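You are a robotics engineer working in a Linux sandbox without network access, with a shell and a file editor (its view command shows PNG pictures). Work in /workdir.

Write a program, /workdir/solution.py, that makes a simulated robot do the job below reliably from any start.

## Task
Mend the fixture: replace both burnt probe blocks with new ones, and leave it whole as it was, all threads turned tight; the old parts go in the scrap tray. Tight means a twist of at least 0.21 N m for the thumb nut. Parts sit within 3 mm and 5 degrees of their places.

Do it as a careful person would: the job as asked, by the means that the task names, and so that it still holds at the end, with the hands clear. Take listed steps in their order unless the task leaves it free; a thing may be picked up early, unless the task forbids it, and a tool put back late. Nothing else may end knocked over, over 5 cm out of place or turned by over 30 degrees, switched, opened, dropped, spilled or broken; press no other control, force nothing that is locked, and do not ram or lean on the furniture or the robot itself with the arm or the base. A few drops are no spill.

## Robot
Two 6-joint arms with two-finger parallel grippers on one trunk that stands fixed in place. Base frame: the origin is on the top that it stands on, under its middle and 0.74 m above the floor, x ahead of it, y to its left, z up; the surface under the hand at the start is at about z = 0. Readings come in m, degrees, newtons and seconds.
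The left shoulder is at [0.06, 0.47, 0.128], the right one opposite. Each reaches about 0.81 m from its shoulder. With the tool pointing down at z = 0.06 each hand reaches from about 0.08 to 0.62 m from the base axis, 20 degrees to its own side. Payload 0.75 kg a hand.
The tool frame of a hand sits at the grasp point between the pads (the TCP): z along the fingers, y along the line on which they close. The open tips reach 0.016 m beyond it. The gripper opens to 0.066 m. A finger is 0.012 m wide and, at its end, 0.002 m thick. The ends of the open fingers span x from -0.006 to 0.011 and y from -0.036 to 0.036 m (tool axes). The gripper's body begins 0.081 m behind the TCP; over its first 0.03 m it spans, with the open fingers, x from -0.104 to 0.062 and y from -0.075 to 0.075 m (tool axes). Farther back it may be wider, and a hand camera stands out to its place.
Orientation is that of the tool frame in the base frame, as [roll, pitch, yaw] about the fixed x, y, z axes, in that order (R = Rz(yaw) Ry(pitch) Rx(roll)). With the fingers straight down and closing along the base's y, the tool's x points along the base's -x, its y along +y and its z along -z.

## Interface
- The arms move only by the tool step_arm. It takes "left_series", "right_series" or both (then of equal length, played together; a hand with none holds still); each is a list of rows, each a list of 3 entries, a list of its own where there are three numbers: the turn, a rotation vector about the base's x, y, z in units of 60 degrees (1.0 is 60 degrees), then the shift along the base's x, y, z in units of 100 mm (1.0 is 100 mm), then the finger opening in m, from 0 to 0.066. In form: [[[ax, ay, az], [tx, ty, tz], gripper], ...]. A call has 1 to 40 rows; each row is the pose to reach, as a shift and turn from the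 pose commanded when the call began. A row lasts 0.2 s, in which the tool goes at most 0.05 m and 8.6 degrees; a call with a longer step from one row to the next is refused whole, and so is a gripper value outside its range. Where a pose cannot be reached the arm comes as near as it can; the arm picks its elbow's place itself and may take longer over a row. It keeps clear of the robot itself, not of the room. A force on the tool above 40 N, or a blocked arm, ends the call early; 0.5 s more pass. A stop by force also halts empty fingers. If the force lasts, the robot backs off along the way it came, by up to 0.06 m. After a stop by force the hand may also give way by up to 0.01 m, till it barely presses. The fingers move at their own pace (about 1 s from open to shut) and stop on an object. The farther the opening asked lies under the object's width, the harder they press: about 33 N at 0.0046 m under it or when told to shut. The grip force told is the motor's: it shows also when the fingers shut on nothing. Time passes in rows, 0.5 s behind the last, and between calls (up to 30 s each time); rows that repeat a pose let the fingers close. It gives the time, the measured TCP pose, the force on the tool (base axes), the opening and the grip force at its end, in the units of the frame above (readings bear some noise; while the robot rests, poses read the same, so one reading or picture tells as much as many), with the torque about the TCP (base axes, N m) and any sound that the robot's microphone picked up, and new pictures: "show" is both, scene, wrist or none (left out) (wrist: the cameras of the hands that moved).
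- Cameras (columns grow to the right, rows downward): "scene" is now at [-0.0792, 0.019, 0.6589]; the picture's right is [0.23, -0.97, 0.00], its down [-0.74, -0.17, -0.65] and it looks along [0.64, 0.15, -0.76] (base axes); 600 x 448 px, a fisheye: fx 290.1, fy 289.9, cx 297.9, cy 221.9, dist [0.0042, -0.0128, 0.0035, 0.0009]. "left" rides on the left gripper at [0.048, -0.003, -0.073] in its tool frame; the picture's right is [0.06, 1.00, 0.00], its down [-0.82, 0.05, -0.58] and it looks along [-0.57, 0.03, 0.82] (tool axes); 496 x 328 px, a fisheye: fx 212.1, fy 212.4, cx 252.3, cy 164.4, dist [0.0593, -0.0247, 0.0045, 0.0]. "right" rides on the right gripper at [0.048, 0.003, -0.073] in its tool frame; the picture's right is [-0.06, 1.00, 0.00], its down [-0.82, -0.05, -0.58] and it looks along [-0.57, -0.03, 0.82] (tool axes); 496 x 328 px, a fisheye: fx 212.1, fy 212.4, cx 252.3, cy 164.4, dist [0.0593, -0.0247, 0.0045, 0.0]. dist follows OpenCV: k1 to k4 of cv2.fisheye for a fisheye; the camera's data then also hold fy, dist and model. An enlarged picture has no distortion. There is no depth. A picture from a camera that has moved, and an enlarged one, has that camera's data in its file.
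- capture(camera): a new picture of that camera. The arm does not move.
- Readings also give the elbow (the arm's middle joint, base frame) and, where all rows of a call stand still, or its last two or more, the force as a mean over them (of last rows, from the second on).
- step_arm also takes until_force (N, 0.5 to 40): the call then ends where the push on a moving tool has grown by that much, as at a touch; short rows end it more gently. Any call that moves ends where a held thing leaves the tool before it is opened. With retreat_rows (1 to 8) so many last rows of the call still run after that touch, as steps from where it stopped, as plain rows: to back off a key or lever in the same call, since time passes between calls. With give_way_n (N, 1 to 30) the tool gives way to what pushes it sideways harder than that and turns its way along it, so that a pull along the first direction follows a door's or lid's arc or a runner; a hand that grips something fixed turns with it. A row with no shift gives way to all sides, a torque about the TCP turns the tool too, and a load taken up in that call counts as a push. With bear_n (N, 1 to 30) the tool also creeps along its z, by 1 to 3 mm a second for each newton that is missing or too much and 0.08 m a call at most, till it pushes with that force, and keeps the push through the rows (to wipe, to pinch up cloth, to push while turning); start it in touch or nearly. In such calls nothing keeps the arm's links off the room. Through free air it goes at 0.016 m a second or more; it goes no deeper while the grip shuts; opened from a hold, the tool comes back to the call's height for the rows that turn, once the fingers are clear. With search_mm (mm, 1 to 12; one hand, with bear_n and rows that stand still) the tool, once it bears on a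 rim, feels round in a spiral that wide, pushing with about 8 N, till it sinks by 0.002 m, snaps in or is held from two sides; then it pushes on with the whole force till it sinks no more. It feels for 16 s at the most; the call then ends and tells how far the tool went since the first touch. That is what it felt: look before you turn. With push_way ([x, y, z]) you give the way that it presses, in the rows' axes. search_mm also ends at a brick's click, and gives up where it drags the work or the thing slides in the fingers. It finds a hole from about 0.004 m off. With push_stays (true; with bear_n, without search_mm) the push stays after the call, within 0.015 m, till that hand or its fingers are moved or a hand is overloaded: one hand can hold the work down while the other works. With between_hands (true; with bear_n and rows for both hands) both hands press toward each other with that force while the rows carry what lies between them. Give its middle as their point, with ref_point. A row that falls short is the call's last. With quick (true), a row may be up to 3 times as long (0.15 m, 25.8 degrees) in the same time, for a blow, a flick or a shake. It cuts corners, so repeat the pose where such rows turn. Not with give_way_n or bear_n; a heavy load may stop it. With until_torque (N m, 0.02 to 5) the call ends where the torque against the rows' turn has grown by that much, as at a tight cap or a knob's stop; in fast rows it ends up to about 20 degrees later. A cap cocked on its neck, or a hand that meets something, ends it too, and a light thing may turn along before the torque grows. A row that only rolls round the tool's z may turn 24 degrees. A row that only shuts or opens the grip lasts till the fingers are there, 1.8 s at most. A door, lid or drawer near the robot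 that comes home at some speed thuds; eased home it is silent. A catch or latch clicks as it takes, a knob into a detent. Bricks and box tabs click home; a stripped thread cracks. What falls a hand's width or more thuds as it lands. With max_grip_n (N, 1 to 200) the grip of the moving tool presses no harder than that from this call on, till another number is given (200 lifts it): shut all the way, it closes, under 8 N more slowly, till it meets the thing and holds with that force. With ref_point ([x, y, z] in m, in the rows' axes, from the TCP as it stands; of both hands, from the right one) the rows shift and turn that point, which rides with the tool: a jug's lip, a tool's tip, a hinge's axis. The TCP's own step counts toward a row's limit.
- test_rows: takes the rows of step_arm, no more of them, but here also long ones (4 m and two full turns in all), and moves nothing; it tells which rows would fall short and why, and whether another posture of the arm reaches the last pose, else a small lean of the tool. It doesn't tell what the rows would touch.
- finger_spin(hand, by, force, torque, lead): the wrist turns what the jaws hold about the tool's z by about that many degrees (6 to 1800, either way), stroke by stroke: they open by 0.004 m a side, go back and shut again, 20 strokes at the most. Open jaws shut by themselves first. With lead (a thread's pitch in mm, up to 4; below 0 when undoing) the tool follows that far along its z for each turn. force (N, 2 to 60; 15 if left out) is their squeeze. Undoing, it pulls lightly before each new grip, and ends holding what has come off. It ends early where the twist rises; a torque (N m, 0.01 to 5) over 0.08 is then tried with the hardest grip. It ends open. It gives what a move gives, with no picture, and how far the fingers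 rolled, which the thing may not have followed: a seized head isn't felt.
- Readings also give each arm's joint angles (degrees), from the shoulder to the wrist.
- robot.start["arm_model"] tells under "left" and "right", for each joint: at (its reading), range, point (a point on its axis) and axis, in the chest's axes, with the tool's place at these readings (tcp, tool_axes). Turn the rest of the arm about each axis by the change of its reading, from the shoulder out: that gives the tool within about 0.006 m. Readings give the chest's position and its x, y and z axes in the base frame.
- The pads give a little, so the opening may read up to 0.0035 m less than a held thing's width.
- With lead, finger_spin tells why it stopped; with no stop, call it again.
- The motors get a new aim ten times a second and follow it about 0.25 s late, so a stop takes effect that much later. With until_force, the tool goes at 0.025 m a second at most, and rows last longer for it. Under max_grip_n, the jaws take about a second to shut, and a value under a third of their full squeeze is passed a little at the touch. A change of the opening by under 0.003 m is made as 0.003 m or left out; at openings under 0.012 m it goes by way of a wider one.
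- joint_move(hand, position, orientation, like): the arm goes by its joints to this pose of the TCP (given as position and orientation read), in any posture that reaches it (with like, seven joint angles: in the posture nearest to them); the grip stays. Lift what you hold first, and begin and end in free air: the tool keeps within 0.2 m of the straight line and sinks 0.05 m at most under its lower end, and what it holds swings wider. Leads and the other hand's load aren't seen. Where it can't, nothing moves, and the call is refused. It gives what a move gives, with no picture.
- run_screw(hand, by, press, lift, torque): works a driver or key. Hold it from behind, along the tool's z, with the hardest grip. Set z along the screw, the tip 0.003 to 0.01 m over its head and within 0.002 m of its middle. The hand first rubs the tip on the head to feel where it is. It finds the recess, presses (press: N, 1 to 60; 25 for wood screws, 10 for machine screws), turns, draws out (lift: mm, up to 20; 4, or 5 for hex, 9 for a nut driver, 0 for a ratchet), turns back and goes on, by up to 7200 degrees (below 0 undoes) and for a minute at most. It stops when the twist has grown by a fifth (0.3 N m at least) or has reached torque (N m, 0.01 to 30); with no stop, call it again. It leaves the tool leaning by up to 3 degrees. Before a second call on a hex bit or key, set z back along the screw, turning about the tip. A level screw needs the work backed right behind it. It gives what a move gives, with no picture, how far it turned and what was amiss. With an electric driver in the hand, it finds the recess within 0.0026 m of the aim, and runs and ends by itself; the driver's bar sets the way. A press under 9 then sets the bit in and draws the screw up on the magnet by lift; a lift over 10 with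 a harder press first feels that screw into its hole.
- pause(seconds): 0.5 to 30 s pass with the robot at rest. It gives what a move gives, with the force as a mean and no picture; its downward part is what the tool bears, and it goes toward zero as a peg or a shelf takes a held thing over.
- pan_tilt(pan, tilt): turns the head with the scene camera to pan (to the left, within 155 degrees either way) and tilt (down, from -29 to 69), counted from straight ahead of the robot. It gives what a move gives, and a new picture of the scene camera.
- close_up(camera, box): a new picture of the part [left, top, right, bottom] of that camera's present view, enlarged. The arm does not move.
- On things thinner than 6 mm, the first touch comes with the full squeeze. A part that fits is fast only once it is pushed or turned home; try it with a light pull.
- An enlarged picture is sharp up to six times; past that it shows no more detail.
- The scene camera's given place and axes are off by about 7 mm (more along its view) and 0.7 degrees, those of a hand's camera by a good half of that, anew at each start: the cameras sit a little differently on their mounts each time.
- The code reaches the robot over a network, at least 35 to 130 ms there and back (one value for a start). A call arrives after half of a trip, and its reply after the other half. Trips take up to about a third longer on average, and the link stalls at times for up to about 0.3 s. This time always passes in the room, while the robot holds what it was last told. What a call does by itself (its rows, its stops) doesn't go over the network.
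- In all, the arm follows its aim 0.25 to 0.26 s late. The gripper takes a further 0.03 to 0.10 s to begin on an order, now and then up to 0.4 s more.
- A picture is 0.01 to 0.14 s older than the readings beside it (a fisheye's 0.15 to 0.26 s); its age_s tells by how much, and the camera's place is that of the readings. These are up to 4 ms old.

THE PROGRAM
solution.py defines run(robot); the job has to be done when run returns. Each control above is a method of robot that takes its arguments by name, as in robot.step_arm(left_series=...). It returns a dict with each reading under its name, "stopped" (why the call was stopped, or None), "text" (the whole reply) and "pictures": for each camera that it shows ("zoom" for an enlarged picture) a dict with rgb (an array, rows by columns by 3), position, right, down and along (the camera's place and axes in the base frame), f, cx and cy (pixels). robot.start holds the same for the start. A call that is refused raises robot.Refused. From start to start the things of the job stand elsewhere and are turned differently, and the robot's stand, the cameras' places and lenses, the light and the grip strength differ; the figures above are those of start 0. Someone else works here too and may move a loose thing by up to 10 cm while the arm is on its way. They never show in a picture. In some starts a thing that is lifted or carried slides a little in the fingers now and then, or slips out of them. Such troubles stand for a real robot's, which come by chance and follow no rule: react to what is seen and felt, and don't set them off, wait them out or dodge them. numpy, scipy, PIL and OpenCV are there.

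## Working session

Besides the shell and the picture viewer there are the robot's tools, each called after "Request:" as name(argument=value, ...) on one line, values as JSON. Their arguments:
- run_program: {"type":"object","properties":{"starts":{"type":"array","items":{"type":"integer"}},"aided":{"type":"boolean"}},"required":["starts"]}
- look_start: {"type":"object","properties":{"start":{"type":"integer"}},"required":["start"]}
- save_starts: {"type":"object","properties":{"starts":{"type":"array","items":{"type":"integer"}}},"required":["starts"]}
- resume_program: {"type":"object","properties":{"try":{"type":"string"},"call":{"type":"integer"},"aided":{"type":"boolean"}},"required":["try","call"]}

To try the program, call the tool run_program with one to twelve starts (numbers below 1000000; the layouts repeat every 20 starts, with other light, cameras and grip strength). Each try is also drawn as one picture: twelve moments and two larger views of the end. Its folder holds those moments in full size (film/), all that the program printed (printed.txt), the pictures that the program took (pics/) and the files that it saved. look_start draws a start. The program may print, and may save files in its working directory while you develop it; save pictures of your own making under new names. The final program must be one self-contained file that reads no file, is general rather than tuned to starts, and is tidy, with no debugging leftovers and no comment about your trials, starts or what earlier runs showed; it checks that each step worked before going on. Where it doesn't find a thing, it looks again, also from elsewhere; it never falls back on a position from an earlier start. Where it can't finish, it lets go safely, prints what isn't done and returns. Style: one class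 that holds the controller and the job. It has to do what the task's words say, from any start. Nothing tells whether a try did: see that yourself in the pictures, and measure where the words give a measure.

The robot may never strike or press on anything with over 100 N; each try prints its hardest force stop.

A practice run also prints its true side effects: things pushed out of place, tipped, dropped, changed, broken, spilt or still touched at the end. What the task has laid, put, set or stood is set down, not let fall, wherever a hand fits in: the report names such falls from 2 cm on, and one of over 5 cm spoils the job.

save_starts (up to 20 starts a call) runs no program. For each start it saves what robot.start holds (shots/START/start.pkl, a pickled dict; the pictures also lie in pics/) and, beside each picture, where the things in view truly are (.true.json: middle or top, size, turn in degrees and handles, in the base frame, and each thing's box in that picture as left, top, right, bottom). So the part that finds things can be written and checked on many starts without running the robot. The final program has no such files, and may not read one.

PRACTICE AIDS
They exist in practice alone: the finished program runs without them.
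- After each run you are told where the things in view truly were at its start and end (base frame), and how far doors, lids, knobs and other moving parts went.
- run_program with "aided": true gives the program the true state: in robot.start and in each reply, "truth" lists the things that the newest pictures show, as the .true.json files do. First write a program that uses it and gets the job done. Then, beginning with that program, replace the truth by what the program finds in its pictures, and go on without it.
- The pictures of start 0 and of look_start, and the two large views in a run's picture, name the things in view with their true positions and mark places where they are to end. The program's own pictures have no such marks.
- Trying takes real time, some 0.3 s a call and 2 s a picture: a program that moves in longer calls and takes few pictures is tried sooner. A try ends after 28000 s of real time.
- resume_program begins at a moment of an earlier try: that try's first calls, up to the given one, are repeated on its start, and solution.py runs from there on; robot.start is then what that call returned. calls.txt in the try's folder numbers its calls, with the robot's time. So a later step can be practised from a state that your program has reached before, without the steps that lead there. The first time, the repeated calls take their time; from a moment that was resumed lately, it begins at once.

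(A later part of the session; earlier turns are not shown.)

```bash
cd /workdir; cat dev/b_robot.py
```

```text
# ----------------------------------------------------------------------------------------- the job

JOINTS = [0, 1, 3, 4, 5, 6]       # those of the seven readings that move
SIDE = {"left": 1, "right": -1}
WIDE = [98, 0, 398, 300]          # the part of a hand camera's view that holds the work
TRAVEL = 0.13                     # height of the TCP between places
STRETCH = 0.602                   # the most from shoulder to wrist
REACH = 0.565                     # of an upright tool at TRAVEL, from the arm's foot
ASKEW = 4                         # degrees of lean from which a part doesn't count as standing
SWINGS = np.linspace(-50, 34, 11)                 # degrees by which the tool can be swung just over the mat
GAZES = ((0, 58), (20, 50), (-20, 50), (0, 40))   # pan and tilt of the head
LOW, HIGH = -168, 162             # the wrist's angles at the ends of a stroke
LEAD = PITCH * (HIGH - LOW) / 360
TWIST = 0.38                      # N m at the wrist for a tight nut, with room for friction and noise


class Trouble(Exception):
    """A step didn't work out."""


class FixtureRepair:
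    """The controller of both arms, and the job."""

    def __init__(self, robot):
        self.robot = robot
        self.state = robot.start
        self.lens = dict(robot.start["pictures"])
        self.random = np.random.default_rng(0)
        self.hands = {}
        for hand in SIDE:
            model = robot.start["arm_model"][hand]
            chest = np.array(robot.start["chest position"])
            axes = np.array(model["axis"])[JOINTS]
            limits = np.radians(model["range"])[JOINTS]
            limits[2], limits[4, 0] = (0.35, 2.65), 0.3  # elbow and wrist are kept from straightening or folding
            u, _, v = np.linalg.svd(np.array(model["tool_axes"]).T)
            self.hands[hand] = dict(
                axes=axes / norm(axes, axis=1)[:, None], points=np.array(model["point"])[JOINTS] + chest,
                zero=np.radians(model["at"])[JOINTS], limits=limits, home=pose(model["tcp"] + chest, u @ v),
                mount=inv(self.reading(hand)) @ camera_pose(self.lens[hand]),
                errors=np.zeros(9), sightings=[], local=np.eye(4), rest=self.reading(hand), doubt=np.inf,
                sag=np.zeros(3), opening=0.066, part=None, grasp=None)
        self.head = np.eye(4)
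        self.fixture = self.mat = self.headroom = None
        self.scrap_tray, self.block_tray = (dict(tray, pose=None, seen=True) for tray in (SCRAP_TRAY, BLOCK_TRAY))
        self.parts = []
        self.to_do = ["take the nuts and plates off", "put the burnt blocks in the scrap tray",
                      "fit the new blocks", "put the plates back", "screw the nuts down tight"]

    # -- readings and kinematics

    def call(self, control, **arguments):
        try:
            reply = getattr(self.robot, control)(**arguments)
        except self.robot.Refused as refusal:
            raise Trouble(str(refusal)) from None
        if "left_position" in reply:
            self.state = reply
        return reply

    def reading(self, hand):
        axes = Rotation.from_euler("xyz", self.state[hand + "_orientation"], degrees=True).as_matrix()
        return pose(self.state[hand + "_position"], axes)

    def joints(self, hand):
        return np.radians(self.state[hand + "_joint angles"])[JOINTS]

    def wrist(self, hand):
        """The last joint's angle, counted about the tool's z."""
        arm = self.hands[hand]
        return np.degrees(self.joints(hand)[5]) * np.sign(arm["axes"][5] @ arm["home"][:3, 2])

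    def width(self, hand):
        return self.state[hand + "_grip_width"]

    def chain(self, hand, q):
        """The tool's pose and its Jacobian at these joint angles."""
        arm = self.hands[hand]
        T, axes, points = np.eye(4), [], []
        for axis, point, angle in zip(arm["axes"], arm["points"], q - arm["zero"]):
            axes.append(T[:3, :3] @ axis)
            points.append(apply(T, point))
            turn = cv2.Rodrigues(axis * angle)[0]
            T = T @ pose(point - turn @ point, turn)
        T = T @ arm["home"]
        return T, np.c_[np.cross(axes, T[:3, 3] - points), axes].T

    def corrected(self, hand, q, reading, errors):
        """Where the tool truly is, given six joint offsets and three of the arm's foot."""
        return pose(errors[6:]) @ self.chain(hand, q + errors[:6])[0] @ inv(self.chain(hand, q)[0]) @ reading

    def tool(self, hand):
        arm = self.hands[hand]
        return arm["local"] @ self.corrected(hand, self.joints(hand), self.reading(hand), arm["errors"])

    def solve(self, hand, target):
        """The joint readings that bring the tool to the target, and how far it stays short."""
        arm = self.hands[hand]
        goal = pose(-arm["errors"][6:]) @ inv(arm["local"]) @ target
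        x, y = goal[:2, 3] - arm["points"][0, :2]
        azimuth = np.degrees(np.arctan2(y, x))
        roll = wrap(heading(goal) - azimuth) * SIDE[hand]
        q = np.radians([-SIDE[hand] * azimuth, 10, 90, 0, 80, roll])
        for _ in range(30):
            T, J = self.chain(hand, q + arm["errors"][:6])
            miss = gap(goal, T)
            if norm(miss) < 1e-5:
                break
            q = q + np.clip(np.linalg.solve(J.T @ J + 1e-5 * np.eye(6), J.T @ miss), -0.3, 0.3)
            q = np.clip(q, *arm["limits"].T)
        return q, norm(miss)

    def reaches(self, hand, G):
        """Whether the tool can take a pose, and the one from which it comes down to it."""
        return all(self.solve(hand, P)[1] < 0.001 for P in (G, at_height(G @ shift(z=-0.035), TRAVEL)))

    def radius(self, hand, T):
        return norm(T[:2, 3] - self.hands[hand]["points"][0, :2])

    def nearer(self, T):
        return min(SIDE, key=lambda hand: self.radius(hand, T) + 0.002 * SIDE[hand])

    # -- motion

    def play(self, hand, steps, **options):
        """Run rows of shifts and turns; those that would overstretch the arm are drawn in.

        rest follows where the tool would be without friction; doubt tells how unsure that has become.
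        """
        arm, steps = self.hands[hand], np.array(steps, float)
        for v in steps:
            x, y, z = apply(moved(arm["rest"], v), (0, 0, -HAND)) - arm["points"][1]
            v[:2] -= np.array([x, y]) * max(1 - np.sqrt(STRETCH ** 2 - z ** 2) / np.hypot(x, y), 0)
        rows = [[(v[3:] / np.radians(60)).tolist(), (v[:3] * 10).tolist(), arm["opening"]] for v in steps]
        reply = self.call("step_arm", **{hand + "_series": rows}, **options)
        short = "out of reach" in reply["text"]
        arm["rest"] = moved(arm["rest"], steps[-1])
        arm["doubt"] += (norm(steps[-1, :3]) / 0.04) ** 2 + (norm(steps[-1, 3:]) / 0.2) ** 2
        if reply["stopped"] or short:
            arm["rest"] = shift(z=-0.02 * self.radius(hand, self.reading(hand))) @ self.reading(hand)
            arm["doubt"] = np.inf
        if arm["part"] and not self.holds(hand, arm["part"]):
            raise Trouble(f"the {arm['part']['kind']} left the fingers")
        if short or (reply["stopped"] and not options):
            raise Trouble(reply["stopped"] or "a pose is out of reach")
        return reply

    def way_to(self, hand, target):
        """The shift and turn that the command needs for the tool to reach the target."""
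        q, _ = self.solve(hand, target)
        goal = self.chain(hand, q)[0] @ inv(self.chain(hand, self.joints(hand))[0]) @ self.reading(hand)
        return gap(goal, self.hands[hand]["rest"])

    def glide(self, hand, target, pace):
        """Go straight to the target; friction leaves the tool some millimetres off."""
        way = self.way_to(hand, target)
        n = int(np.ceil(max(norm(way[:3]) / pace, np.degrees(norm(way[3:])) / 7, 1)))
        share = np.cumsum(np.r_[0.4, np.ones(n - 1), 0.6])
        share = share / share[-1]
        for first in range(0, len(share), 40):
            done = share[first - 1] if first else 0
            self.play(hand, np.outer(share[first:first + 40] - done, way))

    def detour(self, hand, start, end):
        """How far the middle of a way has to be put aside, to keep it clear of tall things."""
        if self.headroom is None:
            return np.zeros(2)
        offsets = grid(span(0.2, 0.02), span(0.2, 0.02))
        vias, k = (start + end) / 2 + offsets, np.linspace(0, 1, 12)[:, None, None]
        cost = 0.15 * norm(offsets, axis=1) + (norm(vias - self.hands[hand]["points"][0, :2], axis=1) > REACH)
        for point in (start, end):
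            nearness = np.maximum(0.13 - on_map(self.headroom, vias + k * (point - vias)), 0) / 0.02
            cost += norm(point - vias, axis=1) * (1 + (nearness ** 2).mean(0))
        return offsets[cost.argmin()]

    def move(self, hand, target, pace=0.03):
        """Go to the target, in two legs where something is in the way or the wrist turns far."""
        now = self.tool(hand)
        change = np.degrees(self.solve(hand, target)[0] - self.joints(hand))
        turn = SIDE[hand] * (change[5] - change[0])
        aside = self.detour(hand, now[:2, 3], target[:2, 3]) if distance(now, target) > 0.05 else np.zeros(2)
        if abs(turn) + abs(pitch(now)) + abs(pitch(target)) > 150 or aside.any():
            halfway = shift(*aside) @ pose((now[:3, 3] + target[:3, 3]) / 2)
            self.glide(hand, halfway @ spin(heading(now) + turn / 2) @ DOWN, pace)
        self.glide(hand, target, pace)

    def dither(self, hand, path, sizes):
        """Follow a path while all joints swing to and fro, which frees them of their friction."""
        load = np.interp(self.radius(hand, self.reading(hand)), [0.3, 0.55], [0, 1])
        degrees = [0.25, 0.55 + 0.45 * load, -0.7 - 0.25 * load, -0.4, 0.5, 0.3]
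        wave = self.chain(hand, self.joints(hand))[1] @ np.radians(degrees)
        self.play(hand, path + np.outer(sizes * (-1) ** np.arange(len(sizes)), wave))

    def shake(self, hand, way, pace=0.004, fade=15):
        """A short, exact move."""
        n = int(np.clip(np.ceil(max(norm(way[:3]) / pace, np.degrees(norm(way[3:])) / 3)), 1, 24))
        sizes = np.r_[np.full(n, 2.0), np.linspace(2.2, 0.3, fade), 0]
        self.dither(hand, np.outer(np.minimum(np.arange(1, len(sizes) + 1) / n, 1), way), sizes)

    def settle(self, hand, target, across=0.001, height=0.002, pace=0.004):
        """Bring the tool to a nearby target, to within the given bounds or till it touches something."""
        arm = self.hands[hand]
        for slack in (1, 1, 1.2, 1.5, 2, 3):
            self.shake(hand, self.way_to(hand, target), pace)
            if self.state[hand + "_wrist_force"][2] > 6:
                if norm(gap(target, self.tool(hand))[:3]) > 0.005:
                    raise Trouble("something is in the hand's way")
                return self.lift(hand, self.lag(hand) / 2, 1)
            arm["doubt"] = max(1 / (1 + 1 / arm["doubt"]), 0.4)
            arm["rest"] = moved(arm["rest"], arm["doubt"] * gap(self.reading(hand), arm["rest"]))
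            miss = gap(target, self.tool(hand)) / slack
            if norm(miss[:2]) < across and abs(miss[2]) < height and norm(miss[3:]) < np.radians(0.6):
                return
        if norm(miss[:3]) > 0.002:
            raise Trouble("the hand doesn't get to its aim")

    def roll(self, hand, angle, opening=None, rise=0.0, pace=22, **options):
        """Set the fingers, then turn the last joint to an angle, and no other joint with it."""
        arm = self.hands[hand]
        degrees = angle - self.wrist(hand)
        n = int(np.ceil(abs(degrees) / pace + 1e-6))
        share = np.arange(1 if opening is None else 0, n + 1) / n
        arm["opening"] = arm["opening"] if opening is None else opening
        axis = arm["rest"][:3, 2] + arm["sag"]
        rest = shift(z=rise) @ arm["rest"] @ spin(degrees)
        reply = self.play(hand, np.outer(share, np.r_[0, 0, rise, axis / norm(axis) * np.radians(degrees)]), **options)
        if not reply["stopped"]:
            arm["rest"] = rest
        return reply

    def learn_sag(self, hand, angle):
        """Roll in free air; the tool's wobble tells how far it hangs off its commanded axis."""
        arm = self.hands[hand]
        before, degrees = self.reading(hand), angle - self.wrist(hand)
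        arm["sag"] = np.zeros(3)
        self.roll(hand, angle)
        wobble = complex(*(self.reading(hand)[:3, 2] - before[:3, 2])[:2])
        off = wobble / (np.exp(-1j * np.radians(degrees)) - 1)
        arm["sag"] = np.clip([off.real, off.imag, 0], -0.04, 0.04)
        arm["rest"] = self.reading(hand)

    def grip(self, hand, opening):
        self.hands[hand]["opening"] = opening
        for _ in range(3):
            before = self.width(hand)
            self.play(hand, np.zeros((1, 6)))
            if abs(self.width(hand) - opening) < 0.0015 or abs(self.width(hand) - before) < 0.0005:
                break
            if opening == 0 and self.state[hand + "_finger_force"] > 15:
                break

    def lift(self, hand, height, rows):
        self.play(hand, np.outer(np.arange(1, rows + 1) / rows, [0, 0, height, 0, 0, 0]))

    def rise(self, hand, z=TRAVEL):
        for _ in range(3):
            now = self.tool(hand)
            if now[2, 3] > z - 0.004:
                break
            self.lift(hand, min(z - now[2, 3] + 0.004, 0.2), 6)

    def go(self, hand, target):
        """Travel to a pose in free air, by way of a safe height."""
        self.rise(hand)
        if norm(gap(target, self.tool(hand))[:2]) > 0.02 and target[2, 3] < TRAVEL - 0.005:
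            self.move(hand, at_height(target, TRAVEL))
        self.move(hand, target)

    def park(self, hand, turn=0):
        spot = shift(0.32, 0.46 * SIDE[hand], 0.29) @ spin(turn) @ DOWN
        if turn or norm(gap(spot, self.tool(hand))[:3]) > 0.03:
            self.rise(hand, 0.17)
            self.move(hand, spot, 0.04)

    def use(self, hand):
        """Get the other hand out of this one's way."""
        self.park("left" if hand == "right" else "right")

    # -- seeing

    def from_hand(self, hand, picture):
        """A picture of the hand's camera with that camera's true pose, and the things that block its view."""
        arm, tool = self.hands[hand], self.tool(hand)
        screens = placed(gripper(self.width(hand)), tool)
        held = placed(arm["part"]["solids"], tool @ arm["grasp"]) if arm["part"] else []
        return dict(picture, camera=tool @ arm["mount"], screens=screens + held, fingers=screens)

    def hand_view(self, hand):
        return self.from_hand(hand, self.call("close_up", camera=hand, box=WIDE)["pictures"]["zoom"])

    def scene_view(self, gaze):
        if norm(np.subtract(self.state["head pan, tilt"], gaze)) > 2:
            self.call("pan_tilt", pan=gaze[0], tilt=gaze[1])
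        picture = self.lens["scene"] = self.call("capture", camera="scene")["pictures"]["scene"]
        return dict(picture, camera=self.head @ camera_pose(picture), screens=[])

    def scene_detail(self, point, radius):
        """An enlarged part of the scene camera's view, round a point."""
        lens = self.lens["scene"]
        local = apply(inv(self.head @ camera_pose(lens)), point)
        half = np.clip(lens["f"] * radius / norm(local), 40, 150)
        middle = np.clip(project(lens, local), half, np.array(lens["rgb"].shape[1::-1]) - half)
        box = [int(v) for v in np.r_[middle - half, middle + half]]
        picture = self.call("close_up", camera="scene", box=box)["pictures"]["zoom"]
        return dict(picture, camera=self.head @ camera_pose(picture), screens=[])

    def calibrate_camera(self, hand):
        """Find where the hand's camera sits, from the outlines of the fingers at two openings."""
        arm, steps = self.hands[hand], span(0.013, 0.001)
        candidates = twists(grid(steps, steps, steps, [0], [0], [0]))
        for turn in (0, -60, -110, 40):  # each has another background
            self.park(hand, turn * SIDE[hand])
            sights = []
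            for opening, box in ((0.03, [168, 70, 338, 240]), (0.066, [138, 40, 368, 270])):
                self.grip(hand, opening)
                picture = self.call("close_up", camera=hand, box=box)["pictures"]["zoom"]
                sights.append((dict(picture, camera=arm["mount"], screens=[]), finger_tips(self.width(hand))))
            scores = sum(outline_scores(view, tips, np.eye(4), candidates) for view, tips in sights)
            found = fit(sights, np.eye(4), spread(6, 0.25), candidates[scores.argmax()], 10, 0.001)
            if found.share > 0.7:
                arm["mount"] = inv(found.pose) @ arm["mount"]
                return
        raise Trouble("the fingers can't be made out")

    def stack(self, but=None):
        """The parts that are on the fixture, in its frame."""
        return [solid for part in self.parts if part["fitted"] and part is not but
                for solid in placed(part["solids"], shift(z=part["raised"]) @ part["place"])]

    def sight_fixture(self, hand, view):
        """Measure the true pose of the hand against the fixture; improve the arm's model and the view by it."""
        arm, tool = self.hands[hand], self.tool(hand)
        solids = BASE + self.stack()
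        fits = [fit([(view, solids)], self.fixture, spread(2, 0.6))] if len(arm["sightings"]) > 1 else []
        if not fits or fits[0].share < 0.75:
            turns = twists(np.radians(grid([0], [0], [0], span(16, 2), span(16, 2), span(9, 3))))
            candidates = view["camera"] @ turns @ inv(view["camera"]) @ self.fixture
            guess = candidates[outline_scores(view, solids, self.fixture, candidates, 4).argmax()]
            fits.append(fit([(view, solids)], self.fixture, spread(15, 6), guess, 24))
        T, share, _, information = best(fits)
        if share < 0.6:
            return False
        T = fit([(view, BASE + unseen(self.stack()))], T, spread(1, 0.3), reach=3).pose  # the parts have some play
        true = self.fixture @ inv(T) @ tool
        covariance = inv(information + np.diag(spread(20, 8) ** -2.0)) + np.diag(spread(0.3, 0.12) ** 2)
        arm["sightings"].append((self.joints(hand), self.reading(hand), true, np.linalg.cholesky(inv(covariance)).T))
        self.refit_arm(hand)
        arm["local"] = true @ inv(self.corrected(hand, self.joints(hand), self.reading(hand), arm["errors"]))
        view.update(self.from_hand(hand, view))
        return True

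    def refit_arm(self, hand):
        arm = self.hands[hand]
        sigma = np.r_[np.radians([2, 1, 1, 6, 2.5, 4]), 0.006, 0.006, 0.003]
        sightings = arm["sightings"][:3] + arm["sightings"][3:][-7:]

        def misses(errors):
            out = [errors / sigma]
            for q, reading, true, weight in sightings:
                miss = true @ inv(self.corrected(hand, q, reading, errors))
                out.append(weight @ untwist(inv(self.fixture) @ miss @ self.fixture))
            return np.concatenate(out)

        arm["errors"] = least_squares(misses, arm["errors"], x_scale=sigma, loss="soft_l1", max_nfev=8).x

    def find_fixture(self):
        """Find the fixture with the scene camera, and correct that camera's pose by it."""
        solids = BASE + self.stack()
        nearby = twists(grid(span(0.02, 0.004), span(0.02, 0.004), [0], [0], [0], np.radians(span(6, 3))))
        for gaze in GAZES:
            view = self.scene_view(gaze)
            guesses = []
            for T in patches(view, "blue", 0.067, (0.035, 0.11), (0.1, 0.24)):
                scores = outline_scores(view, solids, T, T @ nearby, 1.0)
                guesses.append((scores.max(), T @ nearby[scores.argmax()]))
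            for _, guess in sorted(guesses, key=lambda g: -g[0])[:2]:
                view = self.scene_detail(apply(guess, (0, 0, 0.04)), 0.14)
                T, share = fit([(view, solids)], guess, spread([20, 20, 8], [0.7, 0.7, 10]), reach=24)[:2]
                if share > 0.65:
                    ray = T[:3, 3] - view["camera"][:3, 3]
                    self.fixture = at_height(pose(-0.3 * ray * T[2, 3] / ray[2]) @ level(T), 0)
                    self.head = self.fixture @ inv(T)
                    return
        raise Trouble("the fixture isn't in sight")

    def calibrate_arm(self, hand):
        """Look at the fixture from three poses, or more where it can't be made out."""
        side = SIDE[hand]
        self.use(hand)
        for x, y, z, turn in ((0, 0.11, 0.19, -90), (0, 0.14, 0.14, -65), (0, 0.07, 0.135, -90),
                              (0.02, 0.15, 0.2, -100), (0, 0.1, 0.16, -80)):
            self.move(hand, self.fixture @ shift(x, side * y, z) @ spin(side * turn) @ DOWN)
            self.sight_fixture(hand, self.hand_view(hand))
            if len(self.hands[hand]["sightings"]) > 2:
                return
        raise Trouble("the fixture can't be made out from the hand")
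```

```bash
cd /workdir; sed -n 1,350p dev/c_job.py
```

```text
    def survey(self, gaze=GAZES[0]):
        """With both hands out of the way, map the bare mat, the trays, and how far off tall things are."""
        for hand in SIDE:
            self.park(hand)
        view = self.scene_view(gaze)
        self.mat = cv2.medianBlur((hue_map(plan_view(view, 0), "green") > 0.4).astype(np.uint8), 5)
        if self.headroom is None:  # what is tall hides the mat right up to the map's border
            labels = cv2.connectedComponents(1 - np.pad(self.mat, 1))[1]
            self.headroom = cv2.distanceTransform(np.uint8(labels != labels[0, 0]), cv2.DIST_L2, 5)[1:-1, 1:-1] * CELL
        for tray in (self.scrap_tray, self.block_tray):
            sides = np.array(tray["size"][:2])
            for T in patches(view, tray["hue"], 0.8 * tray["size"][2], sides - 0.015, sides + 0.035):
                if distance(T, self.fixture) > 0.1:
                    tray["pose"] = T
        return view

    def find_trays(self):
        for gaze in GAZES:
            self.survey(gaze)
            if self.block_tray["pose"] is not None and self.scrap_tray["pose"] is not None:
                return
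        raise Trouble("a tray isn't in sight")

    def loose_parts(self, but):
        return [part for part in self.parts if part["seen"] and part is not but]

    def free_spots(self, part, hands):
        """Places on the bare mat where these hands can handle the part; those near the fixture come first."""
        taken = 1 - self.mat
        mark(taken, self.fixture, rect(0.13, 0.25))
        for other in self.loose_parts(part):
            mark(taken, level(other["pose"]), rect(other["size"][0] + 0.01, other["size"][1] + 0.01))
        half = max(part["size"][1] / 2 - 0.023, 0)
        room = cv2.distanceTransform(1 - taken, cv2.DIST_L2, 5) * CELL
        room = cv2.erode(room, np.ones((1, 2 * int(half / CELL) + 1), np.uint8))
        radii = [norm(MAP - self.hands[hand]["points"][0, :2], axis=2) for hand in hands]
        most, least = np.max(radii, 0), np.min(radii, 0)
        cost = (norm(MAP - self.fixture[:2, 3], axis=2) + 6 * np.maximum(0.06 - room, 0)
                + 4 * np.maximum(0.14 - self.headroom, 0) + 2 * ((room < 0.042) | (self.headroom < 0.1))
                + 3 * np.maximum(most - 0.5, 0) + 6 * np.maximum(0.29 - least, 0))
        if len(hands) == 1:  # the middle strip is kept for what goes from hand to hand
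            cost += 5 * np.maximum(0.1 + half - SIDE[hands[0]] * MAP[..., 1], 0)
        cost[(room < part["size"][0] / 2 + 0.01) | (self.headroom < 0.085) | (most > REACH) | (least < 0.24)] = np.inf
        spots = []
        while len(spots) < 50 and np.isfinite(cost.min()):
            spots.append(shift(*MAP[np.unravel_index(cost.argmin(), cost.shape)]))
            cost[norm(MAP - spots[-1][:2, 3], axis=2) < 0.025] = np.inf
        return spots

    def sight_held(self, hand, view):
        """Measure how the held part sits in the fingers: it may have slid or swung."""
        arm = self.hands[hand]
        tips = self.tool(hand) @ TIPS
        sights = [(dict(view, screens=view["fingers"]), placed(arm["part"]["solids"], inv(TIPS) @ arm["grasp"]))]
        sigma = spread([2, 0.6, 3], [0.7, 4, 8 if arm["part"]["kind"] == "nut" else 2])
        found = fit(sights, tips, sigma, reach=8, step=0.002)
        if found.share < 0.85:
            guesses = tips @ twists(grid(span(0.012, 0.002), [0], span(0.009, 0.0015), [0],
                                         np.radians(span(24, 4)), [0]))
            guesses = [*guesses[outline_scores(*sights[0], tips, guesses).argsort()[:-40:-5]],
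                       tips @ shift(z=0.003), tips @ shift(z=0.006)]
            other = best(fit(sights, T, sigma, reach=8, step=0.002) for T in guesses)
            found = other if other.share > found.share + 0.03 else found
        if found.share >= 0.55:
            arm["grasp"] = TIPS @ inv(tips) @ found.pose @ inv(TIPS) @ arm["grasp"]
            view.update(self.from_hand(hand, view))

    def sight_seated(self, view, part):
        """Whether a part is at its place on the fixture; notes how far it stands above its seat."""
        seat, solids = self.seat(part), part["solids"]
        view = dict(view, screens=view["screens"] + placed(BASE[1:2] + self.stack(part), self.fixture))
        turns = np.radians(span(12, 6)) if part["kind"] == "nut" else [0]
        guesses = seat @ twists(grid([0], [0], np.arange(0, part["entry"] - part["seat"], 0.001), [0], [0], turns))
        guess = guesses[outline_scores(view, solids, seat, guesses, 1.5).argmax()]
        T, share = fit([(view, solids)], guess, spread([0.7, 0.7, 3], [2, 0.7, 3]), reach=8, step=0.002)[:2]
        if share < 0.55 or distance(T, seat) > 0.003 or (part["kind"] == "nut" and wrong_way_up(view, T)):
            return False
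        part.update(fitted=True, raised=max(T[2, 3] - seat[2, 3], 0), seen=False)
        return True

    def sight_loose(self, view, part, guess, wide=False):
        """Fit a thing that lies much as guessed."""
        view = dict(view, screens=view["screens"] + placed(BASE[:1], self.fixture))
        for reach, step, turn, blur in ((0.018, 0.003, 8, 4.0), (0.003, 0.001, 3, 1.5))[not wide:]:
            steps = twists(grid(span(reach, step), span(reach, step), [0], [0], [0], np.radians(span(3 * turn, turn))))
            guesses = pose(guess[:3, 3]) @ steps @ pose(axes=guess[:3, :3])
            guess = guesses[outline_scores(view, part["solids"], guess, guesses, blur).argmax()]
        askew = ASKEW if "plate" in part["kind"] else 2 * ASKEW  # the lean of small things is hard to tell
        slack = 1.2 if abs(wrap(lean(guess), 180)) < askew else 5
        sights, sigma = [(view, part["solids"])], spread(4, [slack, slack, 8])
        found = fit(sights, guess, sigma, reach=8, step=0.002)
        if part["kind"] == "nut" and wrong_way_up(view, found.pose):
            found = fit(sights, found.pose @ FLIP, sigma, reach=8, step=0.002)
        return found._replace(pose=level(found.pose)) if lean(found.pose) < askew else found

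    def search_view(self, view, part, near):
        """Look for a loose thing as it last lay, then wherever its colour shows; notes its pose."""
        twins = [p for p in self.parts if p is not part and p["kind"] == part["kind"] and (p["seen"] or p["fitted"])]
        known = [solid for p in twins if p["fitted"] for solid in placed(p["solids"], self.seat(p))]
        view = dict(view, screens=view["screens"] + in_front(view, known))

        def wanted(T):
            return distance(T, near) < 0.17 and all(distance(T, self.where(twin)) > 0.018 for twin in twins)

        def fits():
            if part["seen"]:
                yield [self.sight_loose(view, part, part["pose"], True)]
            for upright, T in match_silhouettes(view, part, wanted):
                yield [self.sight_loose(view, part, level(upright)), self.sight_loose(view, part, T)]

        found = []
        for some in fits():
            found += [f for f in some
                      if f.share > 0.66 and f.merit > 0.3 and wanted(f.pose) and self.rests(part, f.pose)]
            if any(f.share > 0.8 and f.merit > 0.45 for f in found):
                break
        if found:
            T = max(found, key=lambda f: f.merit + 0.04 * (lean(f.pose) < ASKEW)).pose
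            part.update(pose=T, seen=True, fitted=False)
        return bool(found)

    def rests(self, part, T):
        """Whether a thing at this pose would lie on something, and not in it."""
        points = apply(T, corners(part["solids"]))
        highest = 0.09 if distance(T, self.fixture) < 0.13 else 0.032
        sunk = clearance(points, placed(BASE[:1], self.fixture)) < -0.006
        return -0.012 < points[:, 2].min() < highest and not sunk and (lean(T) < 130 or part["kind"] == "nut")

    def look_at(self, hand, T, z=0.15):
        """A view from the hand of the surroundings of a place, taken clear of tall things."""
        radius = self.radius(hand, T)
        radius = np.clip(radius - 0.06, np.clip(radius, 0.22, 0.27), 0.52)
        outward = pose((*self.hands[hand]["points"][0, :2], z)) @ spin(self.bearing(hand, T))
        while radius > 0.27 and on_map(self.headroom, apply(outward, (radius, 0, 0))) < 0.1:
            radius -= 0.01
        self.use(hand)
        self.go(hand, outward @ shift(radius) @ DOWN)
        return self.hand_view(hand)

    def likely_spots(self, part):
        """Where to look for a part: where it was, then wherever the scene camera shows its colour."""
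        last, size = self.where(part), np.sort(part["size"])
        yield last
        aside = mark(np.uint8(self.headroom < 0.006), self.fixture, rect(0.13, 0.25)) == 0
        for gaze in GAZES[:3]:
            found = patches(self.survey(gaze), part["hue"], 0.01, size[[0, 2]] / 2, 1.4 * size[1:] + 0.03, aside)
            found = [T for T in found if all(distance(T, other["pose"]) > 0.015 for other in self.loose_parts(part))]
            yield from sorted(found, key=lambda T: distance(T, last))[:3] + [self.fixture, last]

    def look_for(self, part):
        """Find a part anew; no two looks are from quite the same place."""
        for spot in self.likely_spots(part):
            hand = self.nearer(spot)
            if self.radius(hand, spot) < REACH + 0.08:
                self.hands[hand]["opening"] = 0.066
                view = self.look_at(hand, shift(*self.random.normal(0, 0.01, 2)) @ spot,
                                    max(spot[2, 3] + 0.06, self.random.uniform(0.14, 0.18)))
                if distance(spot, self.fixture) < 0.15 and self.sight_fixture(hand, view):
                    if self.sight_seated(view, part):
                        return
                if self.search_view(view, part, spot):
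                    return
        raise Trouble(f"the {part['kind']} isn't in sight")

    def find_burnt(self):
        """Tell the two burnt blocks from the good one by their dark tops."""
        blocks = [part for part in self.parts if part["kind"] == "block"]
        tops = grid([-0.0155, -0.0135, 0.0135, 0.0155], span(0.008, 0.004), [0.018])
        for hand, z in ((self.nearer(self.fixture), 0.15), ("left", 0.17), ("right", 0.17)):
            view = self.look_at(hand, self.fixture, z)
            if self.sight_fixture(hand, view):
                spots = [project(view, apply(inv(view["camera"]) @ self.seat(block), tops)) for block in blocks]
                light = np.median(pixels(view["rgb"], np.array(spots)), axis=(1, 2))
                kinds = ["burnt block" if own < 0.65 * max(light) else "block" for own in light]
                if kinds.count("burnt block") == 2:
                    for block, kind in zip(blocks, kinds):
                        block.update(KINDS[kind], kind=kind)
                    return [block for block in blocks if block["kind"] == "burnt block"]
        raise Trouble("two burnt blocks can't be made out")

    # -- choosing grasps

    def add_part(self, kind, y, T=None):
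        """Note a part that belongs at y on the fixture: one that is there, or a loose one near T."""
        self.parts.append(dict(KINDS[kind], kind=kind, place=shift(0, y, KINDS[kind]["seat"]),
                               fitted=T is None, raised=0.0, pose=T, seen=False))
        return self.parts[-1]

    def seat(self, part):
        return self.fixture @ part["place"]

    def where(self, part):
        return shift(z=part["raised"]) @ self.seat(part) if part["fitted"] else part["pose"]

    def bearing(self, hand, T):
        return np.degrees(np.arctan2(*(T[:2, 3] - self.hands[hand]["points"][0, :2])[::-1]))

    def easy_heading(self, hand, part, T):
        return self.bearing(hand, T) if part["kind"] == "nut" else -90 * SIDE[hand]

    def grasp_pose(self, hand, part, T, goal=None):
        """The tool's pose for the plain grip on a part that stands at T; for far blocks it is swung outward."""
        far = max(self.radius(hand, T), self.radius(hand, T if goal is None else goal))
        angle = np.interp(far, [0.53, 0.61], [0, 17]) if "block" in part["kind"] else 0.0
        easy = self.easy_heading(hand, part, T)
        turn = easy + wrap(heading(T) + 90 - easy, part["period"])
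        tips = pose(T[:3, 3] + [0, 0, part["hold"]]) @ spin(turn) @ DOWN @ swing(-angle)
        return tips @ (shift(z=-TIP) if part["kind"] == "nut" else inv(TIPS))

    def handy(self, hand, T):
        """A pose for the held part: T, turned in a way that makes no odds to the part but suits the arm."""
        part = self.hands[hand]["part"]
        turn = wrap(self.easy_heading(hand, part, T) - heading(self.carry_pose(hand, T)))
        return T @ spin(turn - wrap(turn, part["period"]))

    def carry_pose(self, hand, T):
        """The tool's pose that brings the held part to T."""
        return T @ inv(self.hands[hand]["grasp"])

    def landing_pose(self, hand, T):
        """The tool's pose that rests the held part on the place of T, turned like T as far as the tool can swing."""
        arm, G = self.hands[hand], self.carry_pose(hand, T)
        G = G @ swing(np.clip(pitch(G), SWINGS[0], SWINGS[-1]) - pitch(G))
        return self.carry_pose(hand, resting(arm["part"]["solids"], G @ arm["grasp"], T[:3, 3]))

    def near_tall(self, G, opening):
        return on_map(self.headroom, apply(G, hull_points(opening))).min() < 0.015

    def obstacles(self, part, loose=True):
        solids = placed(BASE + self.stack(part), self.fixture)
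        for tray in (self.scrap_tray, self.block_tray):
            solids += placed(walls(*tray["size"]), tray["pose"])
        for other in self.loose_parts(part) if loose else []:
            solids += placed(other["solids"], other["pose"])
        return solids

    def odd_grasps(self, hand, part):
        """Grips on a part however it lies, as (cost, tool pose, opening); those that can right it cost least."""
        T = part["pose"]
        middle, easy = apply(T, part["solids"][0]["middle"]), self.bearing(hand, T)
        floor = min(apply(T, corners(part["solids"]))[:, 2].min(), TRAY_FLOOR)
        for turn in range(0, 360, {"nut": 30, "block": 90, "burnt block": 90}.get(part["kind"], 180)):
            line = (T @ spin(turn))[:3, 0]
            if abs(line[2]) > 0.6:
                continue
            down = (line[2] * line - [0, 0, 1]) / np.sqrt(1 - line[2] ** 2)
            square = pose(middle, np.c_[np.cross(line, down), line, down])
            awkward = 30 * abs(line[2]) + 0.1 * abs(wrap(heading(square) - easy))
            opening = min(part["size"][int(turn % 180 == 90)] + 0.014, 0.066)
            for angle, depth in grid(SWINGS, [0.006, 0.0035, 0.001, -0.0015]):
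                G = square @ swing(angle) @ shift(z=depth) @ inv(TIPS)
                need = pitch(inv(T) @ G)
                left = abs(need - np.clip(need, SWINGS[0], SWINGS[-1]))
                if apply(G, hull_points(opening))[:, 2].min() > floor:
                    yield awkward + 1.5 * left + 0.3 * abs(need) + 0.2 * abs(angle) - 2000 * depth, G, opening

    def choose_grasp(self, hand, part, goal):
        """The tool's pose and opening for a loose part, and whether that is the plain grip; None without room."""
        solids = self.obstacles(part)
        G = self.grasp_pose(hand, part, part["pose"], goal)
        if lean(part["pose"]) < ASKEW and finger_room(G, part["opening"], solids) > 0.001:
            if self.solve(hand, shift(z=-0.003) @ G)[1] < 0.0005:
                return G, part["opening"], True
        ranked = []
        for cost, G, opening in self.odd_grasps(hand, part):
            spare = finger_room(G, opening, solids)
            if spare > (0.001 if "plate" in part["kind"] else -0.003):
                ranked.append((cost + 8000 * max(0.004 - spare, 0) + 200 * self.near_tall(G, opening), G, opening))
        for _, G, opening in sorted(ranked, key=lambda entry: entry[0]):
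            if self.reaches(hand, G):
                return G, opening, False
        return None

    def choose_landing(self, hand, spots):
        """How the held part is to come down, on the first of some spots where the hand has room.

        One that is held askew is brought as nearly upright as the tool can be swung; where that
        leaves it on its side, there has to be room for the next grip, which swings the other way.
        """
        part, grasp = self.hands[hand]["part"], self.hands[hand]["grasp"]
        need, opening, solids = pitch(inv(grasp)), part["opening"], self.obstacles(part)
        for T in (self.handy(hand, spot) for spot in spots if abs(need) < 20):
            if finger_room(self.landing_pose(hand, T), opening, solids) > 0.003:
                return T
        for angle in sorted(SWINGS, key=lambda a: abs(a - need)):
            swings = [0, SWINGS[1 if need > 0 else -2] - angle] if abs(need - angle) > 45 else [0]
            for spot, turn in product(spots, range(-90, 270, 180 if "plate" in part["kind"] else 30)):
                T = spot @ pose(axes=(spin(turn) @ DOWN @ swing(angle) @ grasp)[:3, :3])
                tips = self.landing_pose(hand, T) @ TIPS
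                if all(not self.near_tall(G, opening) and finger_room(G, opening, solids) > 0.006
                       and self.reaches(hand, G) for G in (tips @ swing(a) @ inv(TIPS) for a in swings)):
                    return T
        raise Trouble(f"there is no room for the {part['kind']}")

    # -- handling

    def holds(self, hand, part):
        fits = any(-0.006 < self.width(hand) - size < 0.003 for size in part["size"][:2])
        return fits and self.state[hand + "_finger_force"] > 8

    def take_hold(self, hand, part, T):
        """Shut the fingers on the part at T; they bring it square and into their middle."""
        self.grip(hand, 0.0)
        if not self.holds(hand, part):
            raise Trouble(f"the fingers missed the {part['kind']}")
        grasp, middle = inv(self.tool(hand)) @ T, part["solids"][0]["middle"]
        line = grasp[1, :3]
        k = abs(line[:2]).argmax()
        turn = np.cross(np.eye(3)[k] * np.sign(line[k]), line) / np.sinc(np.arccos(min(abs(line[k]), 1)) / np.pi)
        grasp = grasp @ twist(np.r_[middle, turn]) @ pose(-middle)
        grasp[1, 3] -= apply(grasp, middle)[1]
        self.hands[hand].update(part=part, grasp=grasp)
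        part.update(fitted=False, pose=T, seen=False)

    def let_go(self, hand, part):
        """Ease off any push, open the fingers and lift them clear."""
        self.lift(hand, max(self.lag(hand), 0), 1)
        self.hands[hand]["part"] = None
        self.grip(hand, part["opening"])
        self.lift(hand, 0.035, 6)

    def lag(self, hand):
        """How far something keeps the tool above the place where it would hang."""
        return gap(self.reading(hand), self.hands[hand]["rest"])[2]

    def touch(self, hand):
        """The lag that tells a touch from friction; nearer its foot the arm is stiffer."""
        return 0.008 * self.radius(hand, self.reading(hand))

    def sink(self, hand, depth):
        self.shake(hand, np.r_[0, 0, -depth, 0, 0, 0], 0.002, 8)

    def lower(self, hand, target):
        """Go down in short steps till the tool meets something; gives how far it is above the target."""
        for _ in range(10):
            left = gap(self.tool(hand), target)[2]
            if self.lag(hand) > self.touch(hand) or left < -0.012:
                break
            self.sink(hand, np.interp(left, [0, 0.003], [1.5, 2.2]) * self.touch(hand) - self.lag(hand))
        return gap(self.tool(hand), target)[2]

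    def feel(self, hand, first, turn):
        """Press lightly and slide to and fro in four directions, till what is held drops into its place."""
        k = np.arange(1, 37)
        angle = np.radians(first + 45 * ((k - 1) // 8))
        slide = 0.003 * np.sin(k * np.pi / 4) * (k <= 32)
        path = np.zeros((36, 6))
        path[:, 0], path[:, 1] = slide * np.cos(angle), slide * np.sin(angle)
        path[:, 2] = self.lag(hand) - 1.3 * self.touch(hand)
```

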